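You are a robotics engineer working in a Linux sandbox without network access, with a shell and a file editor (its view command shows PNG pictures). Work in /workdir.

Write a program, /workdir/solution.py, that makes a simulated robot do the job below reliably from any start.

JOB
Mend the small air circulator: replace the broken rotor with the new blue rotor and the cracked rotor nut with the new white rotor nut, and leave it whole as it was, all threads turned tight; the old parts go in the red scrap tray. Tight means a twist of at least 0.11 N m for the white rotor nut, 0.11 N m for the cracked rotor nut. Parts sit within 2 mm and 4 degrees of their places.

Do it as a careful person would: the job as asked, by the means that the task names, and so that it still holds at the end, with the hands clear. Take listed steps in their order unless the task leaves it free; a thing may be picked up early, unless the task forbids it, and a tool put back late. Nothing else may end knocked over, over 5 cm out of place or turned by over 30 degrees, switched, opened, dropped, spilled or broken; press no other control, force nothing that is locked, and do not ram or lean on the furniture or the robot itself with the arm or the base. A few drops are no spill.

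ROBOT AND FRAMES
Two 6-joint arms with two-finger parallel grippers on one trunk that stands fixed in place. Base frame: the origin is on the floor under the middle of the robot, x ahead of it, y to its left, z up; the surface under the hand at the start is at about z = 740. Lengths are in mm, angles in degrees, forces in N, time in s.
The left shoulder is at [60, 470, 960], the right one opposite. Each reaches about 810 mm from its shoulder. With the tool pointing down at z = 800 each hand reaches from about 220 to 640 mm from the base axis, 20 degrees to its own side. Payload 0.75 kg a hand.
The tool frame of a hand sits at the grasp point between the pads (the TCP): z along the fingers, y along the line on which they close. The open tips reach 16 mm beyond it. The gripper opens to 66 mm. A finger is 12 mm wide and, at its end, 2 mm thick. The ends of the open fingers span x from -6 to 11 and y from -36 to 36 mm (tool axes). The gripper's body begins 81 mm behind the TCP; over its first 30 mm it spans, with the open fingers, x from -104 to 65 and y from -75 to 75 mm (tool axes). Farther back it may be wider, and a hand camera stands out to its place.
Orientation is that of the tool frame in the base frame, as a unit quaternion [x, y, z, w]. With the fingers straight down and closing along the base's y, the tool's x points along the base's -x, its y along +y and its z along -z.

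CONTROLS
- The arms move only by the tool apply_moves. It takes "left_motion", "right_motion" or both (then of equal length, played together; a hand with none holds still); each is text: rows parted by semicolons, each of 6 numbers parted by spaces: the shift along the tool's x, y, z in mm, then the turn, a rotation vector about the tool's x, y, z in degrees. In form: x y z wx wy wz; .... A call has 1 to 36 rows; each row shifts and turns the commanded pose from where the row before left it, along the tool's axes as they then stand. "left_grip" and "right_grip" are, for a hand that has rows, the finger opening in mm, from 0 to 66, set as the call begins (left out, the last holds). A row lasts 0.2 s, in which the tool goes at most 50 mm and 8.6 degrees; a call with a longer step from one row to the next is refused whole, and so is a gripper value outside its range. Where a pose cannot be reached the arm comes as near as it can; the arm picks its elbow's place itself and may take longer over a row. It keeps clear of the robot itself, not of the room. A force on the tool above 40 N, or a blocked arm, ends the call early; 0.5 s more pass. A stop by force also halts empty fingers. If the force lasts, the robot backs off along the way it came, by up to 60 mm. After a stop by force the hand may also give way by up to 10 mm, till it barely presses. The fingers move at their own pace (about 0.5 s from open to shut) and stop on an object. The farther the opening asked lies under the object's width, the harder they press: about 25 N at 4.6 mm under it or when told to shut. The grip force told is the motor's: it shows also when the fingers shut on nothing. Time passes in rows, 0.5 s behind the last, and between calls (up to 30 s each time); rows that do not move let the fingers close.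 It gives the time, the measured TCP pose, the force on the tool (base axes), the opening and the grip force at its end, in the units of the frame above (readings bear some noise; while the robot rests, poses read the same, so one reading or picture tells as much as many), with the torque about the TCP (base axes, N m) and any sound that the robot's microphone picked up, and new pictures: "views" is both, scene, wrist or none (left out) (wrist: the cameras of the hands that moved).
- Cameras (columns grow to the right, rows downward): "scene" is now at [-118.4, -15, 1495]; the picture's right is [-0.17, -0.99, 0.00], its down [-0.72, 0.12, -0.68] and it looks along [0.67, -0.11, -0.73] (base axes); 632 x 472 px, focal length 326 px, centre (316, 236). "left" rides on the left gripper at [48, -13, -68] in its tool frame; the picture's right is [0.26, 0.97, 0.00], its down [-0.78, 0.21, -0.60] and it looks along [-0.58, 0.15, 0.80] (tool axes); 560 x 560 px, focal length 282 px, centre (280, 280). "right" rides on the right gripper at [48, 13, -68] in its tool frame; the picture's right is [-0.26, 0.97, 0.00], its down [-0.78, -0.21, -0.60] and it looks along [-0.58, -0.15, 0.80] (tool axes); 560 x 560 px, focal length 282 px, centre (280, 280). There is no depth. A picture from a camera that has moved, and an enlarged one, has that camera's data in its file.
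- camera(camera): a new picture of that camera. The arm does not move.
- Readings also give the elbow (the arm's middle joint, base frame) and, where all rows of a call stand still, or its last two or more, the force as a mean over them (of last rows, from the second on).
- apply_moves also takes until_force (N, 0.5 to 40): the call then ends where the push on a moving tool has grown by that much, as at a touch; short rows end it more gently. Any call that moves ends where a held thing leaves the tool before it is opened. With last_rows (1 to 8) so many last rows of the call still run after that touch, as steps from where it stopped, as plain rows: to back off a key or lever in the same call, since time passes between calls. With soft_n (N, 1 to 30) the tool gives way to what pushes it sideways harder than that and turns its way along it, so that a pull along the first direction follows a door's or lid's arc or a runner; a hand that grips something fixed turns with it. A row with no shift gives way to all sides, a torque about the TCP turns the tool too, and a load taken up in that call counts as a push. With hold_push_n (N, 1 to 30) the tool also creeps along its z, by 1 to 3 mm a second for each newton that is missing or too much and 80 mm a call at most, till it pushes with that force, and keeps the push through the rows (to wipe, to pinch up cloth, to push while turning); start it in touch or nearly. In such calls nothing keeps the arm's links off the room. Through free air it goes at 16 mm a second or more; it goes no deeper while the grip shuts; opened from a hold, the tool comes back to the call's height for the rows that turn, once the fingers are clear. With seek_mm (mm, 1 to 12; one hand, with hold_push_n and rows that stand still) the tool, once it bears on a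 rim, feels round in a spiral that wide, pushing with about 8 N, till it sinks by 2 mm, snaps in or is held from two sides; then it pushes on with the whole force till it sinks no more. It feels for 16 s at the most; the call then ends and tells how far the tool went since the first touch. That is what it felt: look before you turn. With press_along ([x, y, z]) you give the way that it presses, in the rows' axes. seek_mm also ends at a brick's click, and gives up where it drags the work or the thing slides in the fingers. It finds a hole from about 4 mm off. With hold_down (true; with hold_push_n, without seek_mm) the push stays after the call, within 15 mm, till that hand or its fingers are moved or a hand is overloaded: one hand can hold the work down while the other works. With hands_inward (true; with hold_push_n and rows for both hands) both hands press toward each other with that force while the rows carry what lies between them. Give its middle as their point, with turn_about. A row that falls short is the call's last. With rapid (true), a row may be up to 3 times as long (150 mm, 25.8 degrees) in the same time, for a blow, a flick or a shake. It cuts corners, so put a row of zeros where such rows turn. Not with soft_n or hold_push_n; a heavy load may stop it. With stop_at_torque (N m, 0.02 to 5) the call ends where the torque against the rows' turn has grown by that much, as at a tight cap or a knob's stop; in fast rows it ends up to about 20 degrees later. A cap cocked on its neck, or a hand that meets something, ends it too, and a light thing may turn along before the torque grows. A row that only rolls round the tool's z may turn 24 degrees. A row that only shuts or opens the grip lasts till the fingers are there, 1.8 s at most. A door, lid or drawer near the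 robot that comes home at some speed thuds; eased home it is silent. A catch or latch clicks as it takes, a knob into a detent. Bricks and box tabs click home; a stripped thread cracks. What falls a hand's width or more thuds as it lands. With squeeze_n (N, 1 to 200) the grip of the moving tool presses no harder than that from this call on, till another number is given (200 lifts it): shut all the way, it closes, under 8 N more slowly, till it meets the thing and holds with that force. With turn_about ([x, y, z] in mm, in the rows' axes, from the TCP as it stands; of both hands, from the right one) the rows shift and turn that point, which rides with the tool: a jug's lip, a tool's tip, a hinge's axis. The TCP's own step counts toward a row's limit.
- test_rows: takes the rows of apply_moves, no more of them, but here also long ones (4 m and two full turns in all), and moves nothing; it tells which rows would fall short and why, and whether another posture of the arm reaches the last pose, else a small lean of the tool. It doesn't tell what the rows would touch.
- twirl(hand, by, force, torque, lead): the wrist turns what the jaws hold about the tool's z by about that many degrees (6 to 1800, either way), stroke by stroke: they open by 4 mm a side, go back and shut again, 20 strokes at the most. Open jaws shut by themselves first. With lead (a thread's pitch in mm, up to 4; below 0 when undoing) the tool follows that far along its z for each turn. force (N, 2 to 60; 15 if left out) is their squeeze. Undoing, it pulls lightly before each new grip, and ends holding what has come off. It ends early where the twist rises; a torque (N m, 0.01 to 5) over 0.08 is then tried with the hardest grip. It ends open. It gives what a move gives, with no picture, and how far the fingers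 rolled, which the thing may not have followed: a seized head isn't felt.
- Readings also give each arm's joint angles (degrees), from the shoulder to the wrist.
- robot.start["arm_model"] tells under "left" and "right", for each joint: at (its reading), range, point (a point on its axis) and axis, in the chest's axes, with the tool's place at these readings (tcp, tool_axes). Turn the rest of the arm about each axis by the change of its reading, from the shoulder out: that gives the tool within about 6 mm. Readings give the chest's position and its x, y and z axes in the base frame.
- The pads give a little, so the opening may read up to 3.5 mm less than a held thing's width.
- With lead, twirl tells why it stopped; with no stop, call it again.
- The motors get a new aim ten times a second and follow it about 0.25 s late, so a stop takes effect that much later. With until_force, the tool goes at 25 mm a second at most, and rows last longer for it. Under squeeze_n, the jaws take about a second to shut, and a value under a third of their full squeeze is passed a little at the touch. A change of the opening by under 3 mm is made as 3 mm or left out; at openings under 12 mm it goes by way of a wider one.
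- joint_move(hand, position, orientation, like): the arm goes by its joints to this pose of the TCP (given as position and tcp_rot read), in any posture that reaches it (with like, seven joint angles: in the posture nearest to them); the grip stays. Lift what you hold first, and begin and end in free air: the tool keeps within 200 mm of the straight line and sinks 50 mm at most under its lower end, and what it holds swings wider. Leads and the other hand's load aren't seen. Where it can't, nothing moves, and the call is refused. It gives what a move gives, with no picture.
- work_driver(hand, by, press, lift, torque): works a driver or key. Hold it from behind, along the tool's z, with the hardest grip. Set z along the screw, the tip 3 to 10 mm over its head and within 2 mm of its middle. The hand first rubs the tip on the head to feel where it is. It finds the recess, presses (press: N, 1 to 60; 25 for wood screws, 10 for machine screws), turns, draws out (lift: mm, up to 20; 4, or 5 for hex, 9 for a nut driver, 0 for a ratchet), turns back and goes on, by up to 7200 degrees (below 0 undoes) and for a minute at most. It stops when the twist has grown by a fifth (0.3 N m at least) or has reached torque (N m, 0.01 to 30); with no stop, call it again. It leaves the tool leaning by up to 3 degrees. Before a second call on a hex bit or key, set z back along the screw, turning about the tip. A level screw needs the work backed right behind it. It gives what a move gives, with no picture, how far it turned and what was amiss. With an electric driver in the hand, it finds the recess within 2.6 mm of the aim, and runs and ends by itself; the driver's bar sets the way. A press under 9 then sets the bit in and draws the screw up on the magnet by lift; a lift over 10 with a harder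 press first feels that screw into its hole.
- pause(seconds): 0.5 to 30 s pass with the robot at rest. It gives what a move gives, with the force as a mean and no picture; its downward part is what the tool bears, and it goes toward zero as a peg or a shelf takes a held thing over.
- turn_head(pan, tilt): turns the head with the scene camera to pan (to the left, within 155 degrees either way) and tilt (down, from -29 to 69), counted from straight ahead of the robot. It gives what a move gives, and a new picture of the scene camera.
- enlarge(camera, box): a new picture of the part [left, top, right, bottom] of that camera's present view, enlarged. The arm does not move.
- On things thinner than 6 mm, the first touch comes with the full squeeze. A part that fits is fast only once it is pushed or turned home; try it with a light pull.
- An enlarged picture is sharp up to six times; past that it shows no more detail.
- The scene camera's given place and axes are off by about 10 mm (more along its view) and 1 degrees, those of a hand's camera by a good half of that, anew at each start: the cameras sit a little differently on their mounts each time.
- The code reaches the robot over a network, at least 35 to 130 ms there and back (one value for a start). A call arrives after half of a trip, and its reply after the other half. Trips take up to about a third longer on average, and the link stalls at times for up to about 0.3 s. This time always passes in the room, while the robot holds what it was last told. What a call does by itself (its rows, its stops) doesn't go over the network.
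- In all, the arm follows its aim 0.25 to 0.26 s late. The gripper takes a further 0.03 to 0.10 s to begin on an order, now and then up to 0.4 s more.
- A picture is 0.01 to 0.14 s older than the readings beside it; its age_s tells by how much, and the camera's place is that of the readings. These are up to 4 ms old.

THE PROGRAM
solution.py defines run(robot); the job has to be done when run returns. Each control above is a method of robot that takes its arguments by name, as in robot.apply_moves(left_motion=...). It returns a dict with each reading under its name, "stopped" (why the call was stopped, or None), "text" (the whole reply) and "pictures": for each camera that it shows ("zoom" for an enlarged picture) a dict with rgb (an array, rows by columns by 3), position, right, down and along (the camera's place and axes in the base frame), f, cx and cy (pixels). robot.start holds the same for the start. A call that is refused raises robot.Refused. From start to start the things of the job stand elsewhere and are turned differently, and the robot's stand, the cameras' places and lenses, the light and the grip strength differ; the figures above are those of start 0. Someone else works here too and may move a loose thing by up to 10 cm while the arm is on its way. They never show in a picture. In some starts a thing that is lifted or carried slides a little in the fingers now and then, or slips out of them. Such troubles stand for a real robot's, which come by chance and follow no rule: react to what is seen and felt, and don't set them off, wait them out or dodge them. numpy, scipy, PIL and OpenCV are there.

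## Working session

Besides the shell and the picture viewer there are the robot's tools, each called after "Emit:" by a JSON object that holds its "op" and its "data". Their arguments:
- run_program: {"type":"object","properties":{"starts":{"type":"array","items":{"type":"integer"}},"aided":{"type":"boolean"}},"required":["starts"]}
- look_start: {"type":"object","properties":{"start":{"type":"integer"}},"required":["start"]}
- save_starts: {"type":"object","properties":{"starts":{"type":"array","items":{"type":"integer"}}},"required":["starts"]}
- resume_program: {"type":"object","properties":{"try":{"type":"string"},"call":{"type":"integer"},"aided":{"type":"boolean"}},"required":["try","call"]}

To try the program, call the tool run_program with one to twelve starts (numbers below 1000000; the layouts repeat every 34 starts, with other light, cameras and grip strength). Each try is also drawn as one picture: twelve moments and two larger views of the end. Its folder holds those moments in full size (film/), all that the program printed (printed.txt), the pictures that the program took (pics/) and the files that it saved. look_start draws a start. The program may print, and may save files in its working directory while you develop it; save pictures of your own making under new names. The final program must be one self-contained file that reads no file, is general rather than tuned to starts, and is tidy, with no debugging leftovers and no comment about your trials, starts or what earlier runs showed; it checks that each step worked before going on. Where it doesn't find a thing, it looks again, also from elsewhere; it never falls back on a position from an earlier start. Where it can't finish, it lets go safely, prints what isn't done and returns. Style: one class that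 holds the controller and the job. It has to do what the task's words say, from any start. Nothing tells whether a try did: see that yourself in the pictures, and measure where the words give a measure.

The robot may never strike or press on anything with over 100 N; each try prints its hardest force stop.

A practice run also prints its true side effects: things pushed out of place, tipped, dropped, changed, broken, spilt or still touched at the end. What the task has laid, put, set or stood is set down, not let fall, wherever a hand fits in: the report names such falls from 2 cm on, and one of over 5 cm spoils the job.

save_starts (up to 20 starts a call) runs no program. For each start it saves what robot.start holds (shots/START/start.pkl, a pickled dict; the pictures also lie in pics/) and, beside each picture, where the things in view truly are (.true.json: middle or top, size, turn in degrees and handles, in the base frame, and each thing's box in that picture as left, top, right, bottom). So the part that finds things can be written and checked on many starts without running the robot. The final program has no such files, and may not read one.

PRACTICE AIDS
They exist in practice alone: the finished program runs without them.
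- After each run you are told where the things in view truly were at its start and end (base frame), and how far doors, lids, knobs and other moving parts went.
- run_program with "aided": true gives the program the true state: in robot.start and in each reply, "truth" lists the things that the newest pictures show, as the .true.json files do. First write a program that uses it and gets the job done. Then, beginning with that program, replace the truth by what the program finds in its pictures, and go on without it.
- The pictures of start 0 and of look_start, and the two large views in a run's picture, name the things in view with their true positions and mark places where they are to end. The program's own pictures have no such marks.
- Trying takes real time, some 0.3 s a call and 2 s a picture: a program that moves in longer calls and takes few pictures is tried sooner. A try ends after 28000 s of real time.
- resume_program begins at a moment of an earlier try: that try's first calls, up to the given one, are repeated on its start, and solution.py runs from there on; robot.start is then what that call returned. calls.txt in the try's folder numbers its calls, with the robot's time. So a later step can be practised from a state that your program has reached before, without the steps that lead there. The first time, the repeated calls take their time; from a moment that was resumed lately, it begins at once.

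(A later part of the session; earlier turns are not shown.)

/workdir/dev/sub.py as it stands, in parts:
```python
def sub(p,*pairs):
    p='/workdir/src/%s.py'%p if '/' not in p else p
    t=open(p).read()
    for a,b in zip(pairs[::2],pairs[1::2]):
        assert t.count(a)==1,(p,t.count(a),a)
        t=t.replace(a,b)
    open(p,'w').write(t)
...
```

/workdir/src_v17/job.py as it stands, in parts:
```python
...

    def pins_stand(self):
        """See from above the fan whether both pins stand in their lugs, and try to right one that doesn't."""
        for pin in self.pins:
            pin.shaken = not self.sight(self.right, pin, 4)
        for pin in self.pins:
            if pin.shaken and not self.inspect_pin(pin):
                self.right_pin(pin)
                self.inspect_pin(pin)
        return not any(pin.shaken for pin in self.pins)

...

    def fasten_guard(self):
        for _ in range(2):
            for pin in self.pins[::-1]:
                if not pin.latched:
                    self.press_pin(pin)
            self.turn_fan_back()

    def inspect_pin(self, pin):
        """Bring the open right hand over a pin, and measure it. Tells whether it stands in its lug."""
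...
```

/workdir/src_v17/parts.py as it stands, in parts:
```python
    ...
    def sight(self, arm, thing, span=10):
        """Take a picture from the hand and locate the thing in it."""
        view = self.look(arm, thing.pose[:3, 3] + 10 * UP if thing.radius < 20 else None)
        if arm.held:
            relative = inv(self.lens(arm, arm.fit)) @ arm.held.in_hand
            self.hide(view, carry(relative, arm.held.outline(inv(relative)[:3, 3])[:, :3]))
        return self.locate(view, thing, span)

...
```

```bash
cd /workdir && cat dev/sub.py && python3 - <<'E'
exec(open('/workdir/dev/sub.py').read())
s=open('/workdir/src/job.py').read()
a=s.index('    def pins_stand(self):'); b=s.index('    def fasten_guard(self):')
s=s[:a]+'''    def pins_stand(self):
        """See from above the fan, and in doubt from close by, whether both pins stand in their lugs."""
        for pin in self.pins:
            pin.shaken = not self.sight(self.right, pin, 4)
        return all([self.inspect_pin(pin) for pin in self.pins if pin.shaken])

'''+s[b:]
open('/workdir/src/job.py','w').write(s)
E
grep -n 'right_pin' dev/*.py; grep -n 'def raised' -A14 src/motion.py; grep -n 'def move' -A26 src/motion.py; cat dev/d4.py; cat dev/y2.py
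```

```text
def sub(p,*pairs):
    p='/workdir/src/%s.py'%p if '/' not in p else p
    t=open(p).read()
    for a,b in zip(pairs[::2],pairs[1::2]):
        assert t.count(a)==1,(p,t.count(a),a)
        t=t.replace(a,b)
    open(p,'w').write(t)
def cut(p,a,b,new):
    p='/workdir/src/%s.py'%p if '/' not in p else p
    t=open(p).read();i=t.index(a);j=t.index(b,i);open(p,'w').write(t[:i]+new+t[j:])
218:    def raised(self, arm, pose, height):
219-        """The pose brought to this height, leaning outward as far as the reach needs."""
220-        place = np.r_[pose[:2, 3], height]
221-        hinge = along(self.azimuth(arm, place) - 90)
222-        for lean in range(0, 41, 2):
223-            high = frame(place, spin(hinge * lean) @ pose[:3, :3])
224-            if self.joints_for(arm, high, 4) is not None:
225-                break
226-        return high
227-
228-    def levers(self, arm, point):
229-        """How far a point on the tool goes for a degree of each joint."""
230-        pose, jacobian = self.forward(arm, arm.q + arm.fit[6:12], True)
231-        swing = np.radians(np.cross(jacobian[3:].T, pose[:3, :3] @ point)).T
232-        return self.mount(arm)[:3, :3] @ (jacobian[:3] + swing)
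147:    def move(self, arm, pose, pace=22, free=True, **options):
148-        """Go straight to the pose, leading each joint by its sag and friction. Pace is in mm a row."""
149-        goal = self.joints_for(arm, pose)
150-        if goal is None:
151-            raise Setback("the %s arm can't reach a place it needs" % arm.name)
152-        start, end = self.forward(arm, arm.q)[:3, 3], self.forward(arm, goal)[:3, 3]
153-        length, turn = norm(end - start), np.abs(goal - arm.q).max()
154-        count = int(max(2, np.sqrt(length * 12 / pace), length / pace, turn / 4) + 0.99)
155-        path = [arm.q]
156-        for share in (1 - np.cos(np.pi * np.arange(1, count + 1) / count)) / 2:
157-            blend = arm.q + share * (goal - arm.q)
158-            q = self.inverse(arm, frame(start + share * (end - start), self.forward(arm, blend)[:3, :3]), blend)
159-            path.append(blend if q is None else q)
160-        return self.follow(arm, path, free, **options)
161-
162-    def follow(self, arm, path, free=False, wound=0, **options):
163-        """Run through these joint angles. In free air, learn the arm's sag from where it ends."""
164-        lead = np.clip(arm.command - arm.wound - self.aim_for(arm, arm.q), -arm.friction, arm.friction)
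165-        commands, arm.wound = [], wound
166-        for before, q in zip(path, path[1:]):
167-            lead = np.clip(lead + 8 * (q - before), -arm.friction, arm.friction)
168-            commands.append(self.aim_for(arm, q) + lead + wound)
169-        if not self.play(arm, self.spaced(arm, commands, 3 if options.get("rapid") else 1), **options):
170-            return False
171-        if free and arm.in_step:
172-            sure = np.abs(lead) >= arm.friction
173-            self.learn_sag(arm, 0.6 * sure * np.clip(path[-1] - arm.q, -0.8, 0.8) * (SAG != 0))
def main(s):
    k=resume(s)
    def slide_fan(place):
        a=s.fan.pose
        try: Mender.slide_fan(s,place)
        finally: print('  SLIDE',s.robot.n(),ps(a),'to',place,'got',ps(s.fan.pose))
    s.slide_fan=slide_fan
    def survey():
        Mender.survey(s);print('   survey',s.robot.n(),ps(s.fan.pose))
    s.survey=survey
    rng=np.random.default_rng()
    block={}
    def plan(arm,part,places,leans=range(0,51,5)):
        if part.name in block:
            p,D=block[part.name]
            if norm((places[0]-p)[:2])<20 and norm(s.fan.pose[:2,3])<D: return None
        return Mender.plan(s,arm,part,places,leans)
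    s.plan=plan
    if go(s,k,4,0): return
    for st,part in ((4,s.new_rotor),(5,s.new_nut)):
        if k>st: continue
        for D in sorted([50,70,90,110,130],key=lambda d:rng.random()*RND-d/100):
            block[part.name]=(part.pose[:3,3].copy(),D)
            if s.place_for_fan(part,s.handiest) is not None: break
        else: del block[part.name]
        print('  BLOCK',part.name,block.get(part.name))
        if go(s,st,st+1,0): return
    go(s,max(k,6),99)
VERBOSE=False
RND=0
def main(s):
    go(s,resume(s),LAST)
LAST=99;VERBOSE=False
```

```bash
cd /workdir && ls -d runs/*373*; for d in runs/*373*; do grep -n '^##\|^While\|GAVE\|Not done' $d/out.txt | cut -c1-140; done; grep -n 'def joints_for' -A14 src/motion.py; grep -n 'def carry_pose' -A16 src/*.py | cut -d- -f3-;  grep -n 'def measure_hold' -A34 src/*.py | cut -d- -f3-; ./mk.sh d4
```

```text
runs/103_start373
1:## 0 finding the fan and the parts
6:## 1 taking off the guard
36:## 2 putting the cracked rotor nut in the tray
72:While putting the cracked rotor nut in the tray: the right arm can't reach a place it needs.
77:While putting the cracked rotor nut in the tray: the cracked rotor nut slipped out of the fingers.
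87:While putting the cracked rotor nut in the tray: the fingers met something on the way to the cracked rotor nut.
93:While putting the cracked rotor nut in the tray: the fan isn't seen where it should be.
107:While putting the cracked rotor nut in the tray: the cracked rotor nut slipped out of the fingers.
123:## 3 putting the broken rotor in the tray
135:## 4 fitting the blue rotor
172:## 5 screwing the white nut on tight
195:While screwing the white nut on tight: the right hand finds no way to hold the white rotor nut.
222:While screwing the white nut on tight: the right hand finds no way to hold the white rotor nut.
249:While screwing the white nut on tight: the right hand finds no way to hold the white rotor nut.
276:While screwing the white nut on tight: the right hand finds no way to hold the white rotor nut.
303:While screwing the white nut on tight: the right hand finds no way to hold the white rotor nut.
319:While screwing the white nut on tight: there is no room for the hand at the white rotor nut.
333:While screwing the white nut on tight: the right hand finds no way to hold the white rotor nut.
349:While screwing the white nut on tight: there is no room for the hand at the white rotor nut.
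350:GAVE UP
72:    def joints_for(self, arm, pose, spare=0):
73-        """The joint angles that put the tool at this pose, or None where the arm can't reach so far beyond it."""
74-        goal = inv(self.mount(arm)) @ pose
75-        wrist, body = carry(goal, [0, 0, -200]), carry(pose, mirrored(BODY_CORNERS))
76-        if not 190 + spare < norm(wrist) < 596 - spare or body[:, 1].min() < WALL + spare:
77-            return None
78-        q = np.array([bearing(wrist) * arm.axes[0, 2], 15, 80, 0, 70, 0])
79-        q[5] = bearing(self.forward(arm, q)[:3, :3].T @ goal[:3, 0]) * np.sign(arm.axes[5] @ arm.tool[:3, 2])
80-        q = self.inverse(arm, goal, q)
81-        if q is None:
82-            return None
83-        q = q - arm.fit[6:12]
84-        wrist_bent = q[4] > 4 + spare and abs(q[3]) < 75 - spare
85-        return q if wrist_bent and (q > arm.limits[:, 0] + 4).all() and (q < arm.limits[:, 1] - 4).all() else None
86-
src/parts.py:298:    def carry_pose(part, target, heading):
        """The tool's pose that stands the held part at the target; without a heading, turned like it, too."""
        tool = inv(part.in_hand)
        if heading is None:
            return target @ tool
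        return upright(target[:3, 3], heading + 90 - bearing(tool[:3, 1])) @ tool

    def bulk(self, but):
        """Upright cylinders round all that stands about, but for one part."""
        rows = [np.c_[carry(self.fan.pose, FAN_BULK[:, :3] * [1, 1, 0])[:, :2], FAN_BULK[:, 2:]],
                [[x, y, 16, 12] for x, y, _ in HOLDERS]]
        for part in self.parts:
            if part is not but and (part.state == "loose" or part.state == "fitted" == self.guard.state):
                radius = 72 if part is self.guard and but in self.pins and but.state == "held" else part.radius
                rows.append([[*part.pose[:2, 3], radius, part.level + part.height]])
        return np.vstack(rows)

src/parts.py:144:    def measure_hold(self, arm):
        """Measure how the held part sits in the fingers. Tells whether it was seen."""
        part = arm.held
        view = self.look(arm, carry(self.tool(arm), self.pinch(part)) if part.radius < 20 else None)
        pinch = inv(part.in_hand) @ frame(self.pinch(part))
        jacobian = slopes(lambda x: step_of(pinch @ nudge(x) @ inv(pinch)), np.zeros(6))[1]
        spread = jacobian @ np.diag(np.square([2, 0.5, 2, 0.7, 3, 3 if part.radius > 20 else 1])) @ jacobian.T
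        relative = inv(self.lens(arm, arm.fit)) @ part.in_hand
        starts = [(2, 0), (5, 0), (10, 0)] + [(4, turn) for turn in (-3, 3) if part is self.guard]
        result = max((self.match(view, relative, part.outline, spread * reach / 2, reach * view.focal / 110,
                                 np.eye(6)[5] * turn, part.grain) for reach, turn in starts),
                     key=lambda result: result.hits - result.odds)
        seen = result.hits >= 15 and result.share > 0.6
        if seen:
            part.in_hand = self.lens(arm, arm.fit) @ result.pose
        return seen

    def lose(self, arm):
        """The held part is gone from the fingers: expect it below them. A falling guard may throw its pins out."""
        part, arm.held = arm.held, None
        for thing in [part] + self.pins * (part is self.guard):
            thing.state, thing.pose = "fallen", frame(self.tool(arm)[:3, 3] * [1, 1, 0])
        raise Setback("the %s slipped out of the fingers" % part.name)

    def search(self, thing):
        """Look for a missing thing with the head and from a hand where it last was; then from the hands all over."""
        places = [thing.pose[:3, 3] * [1, 1, 0]] if thing.seen else []
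        if len(thing.refuted) > 1:
            places += [np.array([x, y, 0.0]) for y in (-380, -130, 100, 330) for x in (-110, 30)]
        views = []
        for place in places:
            for arm in sorted(self.arms, key=lambda arm: norm(place - self.mount(arm)[:3, 3])):
                if arm.views and not arm.held:
                    self.park(self.other(arm))
                    self.travel(arm, self.outlook(arm, place, 0, 0, 220), grip=66)
```

Emit:
{"op": "resume_program", "data": {"try": "103_start377", "call": 441, "aided": true}}

```text
start 377: the program ran to its end; ended at 1695 s after 535 calls; force stops 12, the hardest at 47 N; side effects: none; picture: runs/106_start377/film.png
truly, at the start (base frame, mm): blue rotor middle [470.0, -11.0, 763.0], turned -90.0 degrees; front guard middle [420.0, -185.0, 864.0], turned -90.0 degrees; white rotor nut middle [393.0, -373.0, 758.0], turned -152.0 degrees; guard pin middle [420.0, -93.0, 854.0], turned -90.0 degrees; guard pin middle [420.0, -277.0, 854.0], turned -90.0 degrees; broken rotor middle [413.0, -188.0, 835.0], turned -90.0 degrees; cracked rotor nut middle [420.0, -185.0, 858.0], turned -90.0 degrees; red scrap tray top [400.0, 169.0, 753.0], turned -90.0 degrees; red scrap tray middle [400.0, 169.0, 760.0], turned -90.0 degrees; fan parts board middle [400.0, -120.0, 750.0], turned -90.0 degrees; small fan body middle [420.0, -185.0, 804.0], turned -90.0 degrees; small air circulator leaflet middle [711.0, -205.0, 873.0], turned -84.0 degrees
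truly, at the end (base frame, mm): blue rotor middle [411.0, -189.0, 835.0], turned -135.0 degrees; front guard middle [413.0, -187.0, 864.0], turned -99.0 degrees; guard pin middle [428.0, -96.0, 854.0], turned -112.0 degrees; guard pin middle [399.0, -278.0, 854.0], turned -109.0 degrees; broken rotor middle [427.0, 159.0, 767.0], turned -35.0 degrees; cracked rotor nut middle [327.0, 164.0, 762.0], turned 18.0 degrees; red scrap tray top [401.0, 169.0, 753.0], turned -90.0 degrees; small fan body middle [413.0, -187.0, 804.0], turned -99.0 degrees; red scrap tray middle [401.0, 169.0, 760.0], turned -90.0 degrees; fan parts board middle [401.0, -120.0, 750.0], turned -90.0 degrees
```

```bash
cd /workdir && grep -v '^==' runs/106_start377/out.txt | sed 's/  */ /g' | cut -c1-170 | grep -n 'SLIDE\|BLOCK\|STOP\|While\|^##\|survey' | head -70
```

```text
2: BLOCK white rotor nut (array([ -23.5, -188. , 0. ]), 110)
3:## 5 screwing the white nut on tight
6: survey 444 [-3.3 -3.6 -0.2] y-7.4 t0.0
10: survey 457 [-116.9 -90. 0.2] y-7.8 t0.0
11: SLIDE 457 [-3.6 -3.1 0. ] y-7.4 t0.1 to [-114.8 -88.2 0. ] got [-116.9 -90. 0.2] y-7.8 t0.0
19: survey 482 [-116.8 -89.9 0. ] y-7.8 t0.0
21: STOP 490 apply_moves stopped in row 7 (right hand): the force on the tool passed its limit at 44 N (the readings are from after the
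24: survey 497 [-117. -90. 0.2] y-7.6 t0.1
26: STOP 505 apply_moves stopped in row 7 (right hand): the force on the tool passed its limit at 44 N (the readings are from after the
29: survey 512 [-117. -90.3 0.1] y-7.6 t0.1
31: STOP 519 apply_moves stopped in row 7 (right hand): the force on the tool passed its limit at 47 N (the readings are from after the
32: SLIDE 522 [-116.9 -90. 0.2] y-7.8 t0.0 to [-3.6 -3.1 0. ] got [-116. -89.5 0.1] y-7.6 t0.1
34:While screwing the white nut on tight: the fan doesn't slide on its board.
38: survey 532 [-116. -89.6 0.1] y-7.7 t0.0
41: survey 535 [-116.2 -89.7 0.1] y-7.7 t0.0
43: STOP 542 apply_moves stopped in row 7 (right hand): the force on the tool passed its limit at 45 N (the readings are from after the
46: survey 549 [-112.7 -87.3 0.1] y-7.5 t0.0
48: STOP 558 apply_moves stopped in row 7 (right hand): the force on the tool passed its limit at 46 N (the readings are from after the
51: survey 565 [-110.7 -85.3 -0.1] y-8.0 t0.1
53: STOP 573 apply_moves stopped in row 7 (right hand): the force on the tool passed its limit at 45 N (the readings are from after the
54: SLIDE 576 [-116. -89.6 0.1] y-7.7 t0.0 to [-3.6 -3.1 0. ] got [-109.7 -85.5 -0.1] y-8.0 t0.1
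56:While screwing the white nut on tight: the fan doesn't slide on its board.
60: survey 585 [-110.3 -85.5 0.1] y-7.8 t0.1
63: survey 588 [-110.3 -85.4 0.1] y-7.8 t0.1
65: STOP 598 apply_moves stopped in row 7 (right hand): the force on the tool passed its limit at 45 N (the readings are from after the
68: survey 605 [-110.2 -85.3 0.2] y-7.8 t0.0
70: STOP 614 apply_moves stopped in row 7 (right hand): the force on the tool passed its limit at 44 N (the readings are from after the
73: survey 621 [-104.3 -81.1 0.3] y-7.6 t0.0
75: STOP 628 apply_moves stopped in row 7 (right hand): the force on the tool passed its limit at 45 N (the readings are from after the
76: SLIDE 631 [-110.3 -85.5 0.1] y-7.8 t0.1 to [-3.6 -3.1 0. ] got [-103.7 -81. 0.3] y-7.6 t0.0
78:While screwing the white nut on tight: the fan doesn't slide on its board.
82: survey 641 [-104. -80.9 0.1] y-7.6 t0.0
85: survey 644 [-104.1 -81.2 0.2] y-7.6 t0.0
87: STOP 653 apply_moves stopped in row 7 (right hand): the force on the tool passed its limit at 45 N (the readings are from after the
90: survey 660 [-99.7 -77.7 0.1] y-7.3 t0.1
92: STOP 667 apply_moves stopped in row 7 (right hand): the force on the tool passed its limit at 47 N (the readings are from after the
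95: survey 674 [-98.3 -76.2 0.3] y-7.5 t0.0
97: STOP 683 apply_moves stopped in row 7 (right hand): the force on the tool passed its limit at 46 N (the readings are from after the
98: SLIDE 686 [-104. -80.9 0.1] y-7.6 t0.0 to [-3.6 -3.1 0. ] got [-94.2 -73.3 0.3] y-7.5 t0.0
100:While screwing the white nut on tight: the fan doesn't slide on its board.
104: survey 696 [-94.6 -74.2 0. ] y-7.5 t0.1
107: survey 699 [-94.4 -74.1 0. ] y-7.4 t0.0
111: survey 712 [-5. -0.7 -0. ] y-7.7 t0.1
112: SLIDE 712 [-94.6 -74.2 0. ] y-7.5 t0.1 to [-3.6 -3.1 0. ] got [-5. -0.7 -0. ] y-7.7 t0.1
126: survey 761 [-5.7 -1.9 0.1] y-8.9 t0.0
152: survey 869 [-6.8 -1.8 -0.1] y-9.3 t0.1
154:## 6 fitting the guard
160: survey 878 [-6.5 -1.9 0.1] y-9.3 t0.1
170: survey 927 [-6.2 -1.9 -0.1] y-9.3 t0.1
174:## 7 pressing the guard pins home
182:## 8 checking the work
185: survey 972 [-6.3 -1.6 -0.2] y-9.2 t0.3
```

```bash
cd /workdir && sed -n 60,122p runs/103_start373/out.txt | sed 's/  */ /g' | cut -c1-170; echo ...; sed -n 172,225p runs/103_start373/out.txt | sed 's/  */ /g' | cut -c1-170
```

```text
 tw 213 270 p3.8 [-0.1 -0.5 9.7] Mz -0.03 j6 -0.15 
 217 loc fan's rim h60 s0.92 o0 [-3.5 -8.3 -0.3] y-2.1 t0.1 T [-3, -8, 0] y-9 t0
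 tw 221 270 p4.5 [-0.1 -0.6 9.7] Mz -0.09 j6 -0.25 
 225 loc fan's rim h63 s0.88 o0 [-3.6 -8.8 -0.2] y-2.1 t0.0 T [-3, -9, 0] y-9 t0
 tw 230 270 p5.2 [ 0.9 -0.4 9.8] Mz -0.05 j6 -0.15 
 234 loc fan's rim h60 s0.85 o0 [-4. -9. -0.2] y-2.1 t0.1 T [-4, -9, 0] y-9 t0
 tw 238 269 p6.0 [-1.3 -1.8 10.2] Mz -0.06 j6 -0.25 
 242 loc fan's rim h68 s0.91 o0 [-3.8 -8.9 -0.3] y-2.1 t0.1 T [-4, -9, 0] y-9 t0
 tw 246 270 p6.1 [-1.1 -1.9 12.4] Mz -0.07 j6 -0.15 
 248 loc fan's rim h61 s0.81 o0 [-3.4 -9. -0.1] y-2.1 t0.1 T [-4, -9, 0] y-9 t0
 253 hold cracked rotor nut h34 s0.79 o3 d [ 0.3 -8.4 -0. ] [-1.9 -1.1 2.5] [-159.7 80.5 27.5] y64.8 t8.6 T [-160, 79, 24] y86 t12
 SETBACK 253 []
While putting the cracked rotor nut in the tray: the right arm can't reach a place it needs.
 258 loc fan's rim h171 s0.95 o1 [-4.6 -8.8 1.1] y-2.1 t0.5 T 
 STOP 259 apply_moves stopped in row 12 (right hand): the held thing left the tool; the commanded pose is now the measured one
 SOUND 259 thud
 LOSE cracked rotor nut [-154.6 -208. 182.6] y28.3 t8.9
While putting the cracked rotor nut in the tray: the cracked rotor nut slipped out of the fingers.
 263 loc fan's rim h171 s0.95 o1 [-4.6 -8.8 1.1] y-2.1 t0.5 T 
 266 loc fan's rim h89 s0.90 o0 [-4.2 -9.1 -0. ] y-2.1 t0.1 T [-4, -9, 0] y-9 t0
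 266 loc fan h135 s1.00 o0 [-4.2 -9.2 0. ] y-9.2 t0.0 T [-4, -9, 0] y-9 t0
 survey 266 [-4.2 -9.2 0. ] y-9.2 t0.0
 search cracked rotor nut [-157.5 -258. 0. ] y0.0 t0.0 T [-159, -258, 0] y174 t180
 281 examine cracked rotor nut s0.53 mid [-159.1 -258.2 10.3] t176 T [([-159.0, -258.0, 9.0], 180)]
 planfallen right rel -125 tool tilt 51 q [ 65. 35. 123. -53. 62. 160.] room -3
 planfallen right rel -125 tool tilt 51 q [ 65. 35. 123. -53. 62. 160.] room -3
 SETBACK 300 []
While putting the cracked rotor nut in the tray: the fingers met something on the way to the cracked rotor nut.
 308 loc fan's rim h170 s0.94 o1 [-4.7 -8.8 1.2] y-9.2 t0.5 T 
 311 loc fan's rim h72 s0.99 o0 [-3.9 -8.9 -0.3] y-9.2 t0.1 T [-4, -9, 0] y-9 t0
 315 loc fan's rim h75 s0.94 o1 [-3.8 -9. -0.2] y94.0 t0.2 T [-4, -9, 0] y-9 t0
 319 loc fan's rim h78 s0.96 o0 [-3.9 -9.3 -0.2] y-9.0 t0.1 T [-4, -9, 0] y-9 t0
 323 loc fan's rim h91 s0.93 o0 [-4.1 -9.1 -0.3] y72.0 t0.1 T [-4, -9, 0] y-9 t0
While putting the cracked rotor nut in the tray: the fan isn't seen where it should be.
 330 loc fan's rim h170 s0.94 o1 [-4.7 -8.8 1.2] y-9.0 t0.5 T 
 333 loc fan's rim h85 s0.91 o0 [-3.9 -9.1 -0.2] y-9.0 t0.1 T [-4, -9, 0] y-9 t0
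 333 loc fan h113 s0.93 o0 [-3.9 -9.1 -0.1] y-9.2 t0.1 T [-4, -9, 0] y-9 t0
 survey 333 [-3.9 -9.1 -0.1] y-9.2 t0.1
 search cracked rotor nut [-155.5 -260. 0. ] y39.1 t0.0 T [-159, -258, 0] y174 t180
 351 examine cracked rotor nut s0.53 mid [-159. -257.4 14.9] t9 T [([-159.0, -258.0, 9.0], 180)]
 planfallen right rel 0 tool tilt 9 q [ 41. 20. 126. -13. 39. 17.] room 11
 planfallen right rel 0 tool tilt 9 q [ 41. 20. 126. -13. 39. 17.] room 11
 356 lower [-158.7 -257.2 13.9] to 14.9/1: [-158.7 -257.2]
 shut 357 pt [-158.4 -257.2 13.9] lag [0. 0. 0. 0.2 0.1 0. ] F [0.6 0.8 0.3] Mz 0.02 gap 25.8
 STOP 361 apply_moves stopped in row 11 (right hand): the held thing left the tool; the commanded pose is now the measured one
 LOSE cracked rotor nut [-161.6 78.1 28.8] y49.4 t0.2
 SETBACK 362 [('cracked rotor nut', 'fallen', '[-161.6 78.2 0. ] y0.0 t0.0', '[-162, 80, 0] y187 t180')]
While putting the cracked rotor nut in the tray: the cracked rotor nut slipped out of the fingers.
 368 loc fan's rim h170 s0.94 o1 [-4.7 -8.9 1.1] y-9.2 t0.6 T 
 371 loc fan's rim h90 s0.90 o0 [-4.1 -8.9 0. ] y-9.2 t0.1 T [-4, -9, 0] y-9 t0
 371 loc fan h137 s1.00 o0 [-4.1 -8.9 0.1] y-9.2 t0.0 T [-4, -9, 0] y-9 t0
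 survey 371 [-4.1 -8.9 0.1] y-9.2 t0.0
 search cracked rotor nut [-160. 77.5 0. ] y0.0 t0.0 T [-162, 80, 0] y187 t180
 389 examine cracked rotor nut s0.63 mid [-161.1 79.8 9.7] t173 T [([-162.0, 80.0, 9.0], 180)]
 planfallen left rel -175 tool tilt 3 q [ 61. 43. 82. -4. 56. -46.] room 12
 planfallen left rel -175 tool tilt 3 q [ 61. 43. 82. -4. 56. -46.] room 12
 398 lower [-160.4 79.9 11.2] to 9.7/1: 10.0/1.8 [-161.6 79.5]
 shut 399 pt [-161.7 79.4 10. ] lag [ 0.2 0.6 -0.2 0.2 0.1 -0.4] F [-0.8 5.2 2.2] Mz 0.02 gap 23.6
 404 loc scrap tray h64 s0.80 o5 [-21.9 350.4 1.7] y-0.7 t1.7 T [-20, 354, 0] y0 t0
 407 hold cracked rotor nut h31 s0.78 o1 d [-0.1 -1.5 0. ] [-0.6 0.5 -4.5] [-96.5 351.5 38.1] y-25.7 t1.5 T [-97, 352, 33] y266 t177
 414 loc scrap tray h77 s0.96 o6 [-22.3 351.2 2.8] y-0.1 t2.0 T [-20, 354, 0] y0 t0
 tint cracked rotor nut 0.37 [-88.3 351.2 15.4] T [-94, 350, 4] y266 t180
== dump s03 call 414 t 775.9
...
## 5 screwing the white nut on tight
 545 loc fan's rim h87 s0.90 o0 [ -2.9 -10.3 -0.3] y-15.3 t0.1 T [-3, -10, 0] y-15 t0
 545 loc fan h133 s0.99 o0 [ -2.9 -10.3 -0.3] y-15.3 t0.0 T [-3, -10, 0] y-15 t0
 survey 545 [ -2.9 -10.3 -0.3] y-15.3 t0.0
 shut 553 pt [-57.3 -67.2 93.2] lag [-0. -0. 0.1 0.1 0.1 0.2] F [-2.3 -3.6 -0.4] Mz 0.26 gap 4.8
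 561 loc fan's rim h91 s0.88 o0 [-72.4 -84.2 0. ] y-15.3 t0.0 T [-72, -84, 0] y-17 t0
 561 loc fan h138 s1.00 o0 [-72.4 -84.2 0. ] y-16.6 t0.1 T [-72, -84, 0] y-17 t0
 survey 561 [-72.4 -84.2 0. ] y-16.6 t0.1
 SLIDE 561 [ -3. -10. -0.] y-15.3 t0.0 to [-71.9 -82.4 -0. ] got [-72.4 -84.2 0. ] y-16.6 t0.1
 563 approach left white rotor nut hd -61 lean 5 roll 0
 567 loc white rotor nut h55 s0.83 o1 [-149.5 30.4 1.8] y0.0 t0.1 T [-149, 30, 0] y156 t0
 570 lower [-149.4 31.1 12.4] to 9.9/1: 10.4/0.5 [-149.7 30.8]
 shut 571 pt [-148.9 30.4 10.6] lag [ 0.2 0.6 -0.1 0.2 0.1 0. ] F [-1.1 1.1 1.3] Mz -0.05 gap 24.7
 575 hold white rotor nut h34 s0.79 o0 d [-0. 3.3 0. ] [-0.4 0.2 0.3] [-160.6 31.4 24.7] y-1.3 t3.8 T [-161, 30, 23] y155 t0
 584 loc fan's rim h91 s0.90 o0 [-72.2 -84.1 0.1] y-16.6 t0.1 T [-72, -84, 0] y-17 t0
 584 loc fan h137 s1.00 o0 [-72.2 -84.1 0.1] y-16.6 t0.0 T [-72, -84, 0] y-17 t0
 survey 584 [-72.2 -84.1 0.1] y-16.6 t0.0
 shut 591 pt [-126.9 -140.7 92.9] lag [ 0. -0. -0. 0.1 -0.2 -0. ] F [-1.8 -0.4 1. ] Mz -0.01 gap 4.8
 599 loc fan's rim h90 s0.89 o0 [ -3.1 -11.3 0. ] y-16.6 t0.1 T [-3, -11, 0] y-17 t0
 599 loc fan h134 s0.98 o0 [ -3.1 -11.3 0.1] y-16.6 t0.0 T [-3, -11, 0] y-17 t0
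 survey 599 [ -3.1 -11.3 0.1] y-16.6 t0.0
 SLIDE 599 [-72.4 -84.2 0. ] y-16.6 t0.1 to [ -3. -10. -0.] got [ -3.1 -11.3 0.1] y-16.6 t0.0
 SETBACK 599 []
While screwing the white nut on tight: the right hand finds no way to hold the white rotor nut.
 602 loc fan's rim h171 s0.95 o1 [ -3.9 -10.9 1. ] y-16.6 t0.5 T 
 605 loc fan's rim h91 s0.89 o0 [ -3.5 -11.2 -0.2] y-16.6 t0.1 T [-3, -11, 0] y-17 t0
 605 loc fan h136 s0.99 o0 [ -3.5 -11.3 -0.2] y-16.6 t0.1 T [-3, -11, 0] y-17 t0
 survey 605 [ -3.5 -11.3 -0.2] y-16.6 t0.1
 608 loc fan's rim h88 s0.89 o0 [ -3.3 -11.3 -0.3] y-16.6 t0.1 T [-3, -11, 0] y-17 t0
 608 loc fan h134 s0.99 o0 [ -3.3 -11.3 -0.3] y-16.5 t0.0 T [-3, -11, 0] y-17 t0
 survey 608 [ -3.3 -11.3 -0.3] y-16.5 t0.0
 shut 615 pt [-57.4 -68.1 93.7] lag [-0. -0. 0.2 0.1 -0.5 -0.1] F [-2.8 -3.7 -0.3] Mz 0.04 gap 4.8
 623 loc fan's rim h90 s0.90 o0 [-73.6 -84.2 0.1] y-16.5 t0.1 T [-74, -85, 0] y-17 t0
 623 loc fan h136 s0.99 o0 [-73.6 -84.2 0.1] y-16.8 t0.1 T [-74, -85, 0] y-17 t0
 survey 623 [-73.6 -84.2 0.1] y-16.8 t0.1
 SLIDE 623 [ -3.5 -11.3 -0.2] y-16.6 t0.1 to [-72.5 -83.6 -0.2] got [-73.6 -84.2 0.1] y-16.8 t0.1
 625 approach left white rotor nut hd -62 lean 5 roll 0
 629 loc white rotor nut h62 s0.93 o1 [-159.3 28.9 1.7] y-1.4 t0.1 T [-159, 28, 0] y155 t0
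 635 lower [-158.9 28.2 13.5] to 9.8/1: 11.3/1.8 9.7/1.5 [-159.2 28.6]
 shut 636 pt [-158.7 28.8 9.7] lag [-0. 0.5 0. 0.2 0. -0.3] F [-1.4 1.1 2. ] Mz -0.02 gap 24.7
 640 hold white rotor nut h42 s0.98 o0 d [ 0.1 1.8 -0. ] [-0.3 0.2 0.8] [-159.6 30.7 24.3] y-1.4 t1.9 T [-160, 30, 24] y155 t0
 649 loc fan's rim h91 s0.90 o0 [-73.6 -84.4 0.1] y-16.8 t0.1 T [-74, -85, 0] y-17 t0
 649 loc fan h136 s1.00 o0 [-73.6 -84.4 0.1] y-16.8 t0.0 T [-74, -85, 0] y-17 t0
 survey 649 [-73.6 -84.4 0.1] y-16.8 t0.0
 shut 657 pt [-128. -141.1 91.6] lag [-0. 0. -0. 0.1 0.1 -0.1] F [-1. 0. -0.2] Mz 0.04 gap 4.8
 665 loc fan's rim h93 s0.90 o0 [ -2.8 -11.3 -0.1] y-16.8 t0.1 T [-3, -12, 0] y-17 t0
 665 loc fan h134 s0.97 o0 [ -2.8 -11.3 -0. ] y-16.5 t0.0 T [-3, -12, 0] y-17 t0
 survey 665 [ -2.8 -11.3 -0. ] y-16.5 t0.0
 SLIDE 665 [-73.6 -84.2 0.1] y-16.8 t0.1 to [ -3.5 -11.3 -0.2] got [ -2.8 -11.3 -0. ] y-16.5 t0.0
 SETBACK 665 []
While screwing the white nut on tight: the right hand finds no way to hold the white rotor nut.
 668 loc fan's rim h169 s0.94 o1 [ -3.3 -11. 1.2] y-16.5 t0.5 T 
 671 loc fan's rim h91 s0.90 o0 [ -2.5 -11.4 0. ] y-16.5 t0.1 T [-3, -12, 0] y-17 t0
 671 loc fan h135 s0.99 o0 [ -2.5 -11.4 0.1] y-16.5 t0.0 T [-3, -12, 0] y-17 t0
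```

```bash
cd /workdir && ls runs/106_start377 | head -20; sed -n 19,33p runs/106_start377/out.txt | sed 's/  */ /g' | cut -c1-420; grep -n '^ *49[0] \|^ *489 \|^ *488 ' runs/106_start377/calls.txt | cut -c1-900; head -3 runs/106_start377/calls.txt | cut -c1-200; grep -n 'def place_for_fan' -A24 src/parts.py; grep -n 'def rim_grip' -A12 src/*.py | cut -d- -f3-; grep -n 'def floor' -A8 src/*.py | cut -d- -f3-; grep -n 'BOARD\|FAN_BULK\|HOLDERS' src/head.py
```

```text
calls.txt
film
film.png
log.pkl
o_444.pkl
o_444_fan's_rim.jpg
o_444_fan.jpg
o_457.pkl
o_457_fan's_rim.jpg
o_457_fan.jpg
o_462.pkl
o_462_white_rotor_nut.jpg
o_475.pkl
o_475_held_white_rotor_nut.jpg
o_482.pkl
o_482_fan's_rim.jpg
o_482_fan.jpg
o_497.pkl
o_497_fan's_rim.jpg
o_497_fan.jpg
 survey 482 [-116.8 -89.9 0. ] y-7.8 t0.0
 shut 489 pt [-179. -138. 91.1] lag [-0. -0.1 0. 0.1 -0. 0. ] F [-1. -1.7 -0.3] Mz 0.01 gap 4.8
 STOP 490 apply_moves stopped in row 7 (right hand): the force on the tool passed its limit at 44 N (the readings are from after the
 497 loc fan's rim h96 s0.91 o0 [-117. -90. 0.1] y-7.8 t0.1 T [-117, -90, 0] y-8 t0
 497 loc fan h137 s0.96 o0 [-117. -90. 0.2] y-7.6 t0.1 T [-117, -90, 0] y-8 t0
 survey 497 [-117. -90. 0.2] y-7.6 t0.1
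 shut 504 pt [-179.5 -137.4 92.8] lag [-0.1 -0.1 0.2 -0.1 -0.1 0.4] F [-2.9 -1.4 0.4] Mz 0.08 gap 4.8
 STOP 505 apply_moves stopped in row 7 (right hand): the force on the tool passed its limit at 44 N (the readings are from after the
 512 loc fan's rim h95 s0.90 o0 [-117. -90.2 0.1] y-7.6 t0.1 T [-117, -90, 0] y-8 t0
 512 loc fan h138 s0.97 o0 [-117. -90.3 0.1] y-7.6 t0.1 T [-117, -90, 0] y-8 t0
 survey 512 [-117. -90.3 0.1] y-7.6 t0.1
 shut 518 pt [-179.5 -137. 91.6] lag [-0. -0.1 0. -0.1 0. 0.2] F [-3.4 -0.7 0.4] Mz 0.09 gap 4.8
 STOP 519 apply_moves stopped in row 7 (right hand): the force on the tool passed its limit at 47 N (the readings are from after the
 SLIDE 522 [-116.9 -90. 0.2] y-7.8 t0.0 to [-3.6 -3.1 0. ] got [-116. -89.5 0.1] y-7.6 t0.1
 SETBACK 522 []
488:488 860.5 s apply_moves
489:489 861.5 s apply_moves
490:490 863.4 s apply_moves
1 0.8 s joint_move
2 5.8 s apply_moves
3 6.6 s joint_move
417:    def place_for_fan(self, part, planner):
418-        """The nearest place for the fan, if any, at which the planner would find a way to the part.
419-
420-        The arm is stiff enough to slide the fan only along its own bearing.
421-        """
422-        standing, outward = self.fan.pose, along(self.azimuth(self.right, self.fan.pose[:3, 3]))
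423-        for length in sorted([*range(-140, -20, 20), *range(40, 141, 20)], key=abs):
424-            path = np.linspace(standing[:3, 3], standing[:3, 3] + length * outward, 12)
425-            helps = norm((path[1:] - part.pose[:3, 3])[:, :2], axis=1).min() > FAN_FOOT + part.radius - 3
426-            for place in path[[-1, -3]]:
427-                self.fan.pose = frame(place, standing[:3, :3])
428-                helps, self.fan.pose = helps and self.fan_fits(part) and planner(part), standing
429-            if helps:
430-                return path[-1]
431-        return None
432-
433-    def guard_rest(self):
434-        """The first rest for the guard that is clear of fallen pins, and of where it stands now."""
435-        places = [part.pose[:2, 3] for part in self.pins if part.state == "fallen"]
436-        places += [self.guard.pose[:2, 3]] * (self.guard.state == "loose")
437-        return max(GUARD_RESTS, key=lambda rest: min([140] + [norm(rest[:2] - place) for place in places]))
438-
439-    def free_spot(self, arm, part):
440-        """A free spot on the board that this arm and the part's taker reach, with the fingers as upright as may be."""
441-        arms, bulk = (arm, self.taker(part)), self.bulk(part)
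src/parts.py:404:    def rim_grip(self):
        """The tool's pose for holding the open fan by its rim, between the lug and the knob on the right arm's side."""
        turn = self.azimuth(self.right, self.fan.pose[:3, 3]) - turn_of(self.fan.pose)
        return self.fan.pose @ upright(0, np.clip(turn, 24, 66)) @ aim(RIM_GRIP, 90) @ frame(-self.pinch(self.rim))

    def fan_fits(self, part):
        """Whether the fan stands on the board, clear of all things, where the right hand can slide it."""
        place, others = self.fan.pose[:2, 3], self.bulk(part)[len(FAN_BULK):]
        others = np.vstack([others, [*part.pose[:2, 3], part.radius, 0]])
        room = min((norm(others[:, :2] - place, axis=1) - others[:, 2]).min() - 8, self.beside_tray(place) - 8,
                   *(place - BOARD[0]), *(BOARD[1] - place))
        return room > FAN_FOOT and self.joints_for(self.right, self.rim_grip(), 10) is not None

src/parts.py:275:    def floor(self, place):
        """The height of the tray's floor at this place, or the board's, or that of the table beside it."""
        if self.tray.seen and self.beside_tray(place) < 0:
            return TRAY_FLOOR
        return 0 if (BOARD[0] < place[:2]).all() and (place[:2] < BOARD[1]).all() else TABLE_LEVEL

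    def beside_tray(self, place):
        """How far places lie outside the tray's rim."""
        return (np.abs((place[..., :2] - self.tray.pose[:2, 3]) @ self.tray.pose[:2, :2]) - TRAY).max(-1)
25:BOARD_HEIGHT = 749
53:BOARD = np.array([[-183.8, -308.8], [143.8, 438.8]])
54:HOLDERS = np.array([[-130.0, -185, 0], [-130, -245, 0]])
61:FAN_BULK = np.array([[0, 0, 83, 101], [0, -92, 12, 108], [0, 92, 12, 108], [-90, 0, 12, 99], [90, 0, 12, 99]])
75:                  (HOLDERS[1], 0, 5, 55), (HOLDERS[1], 70, 0, 55), (HOLDERS[1], -70, 0, 55)]
241:        self.origin = np.array([0.0, 0.0, BOARD_HEIGHT])
```

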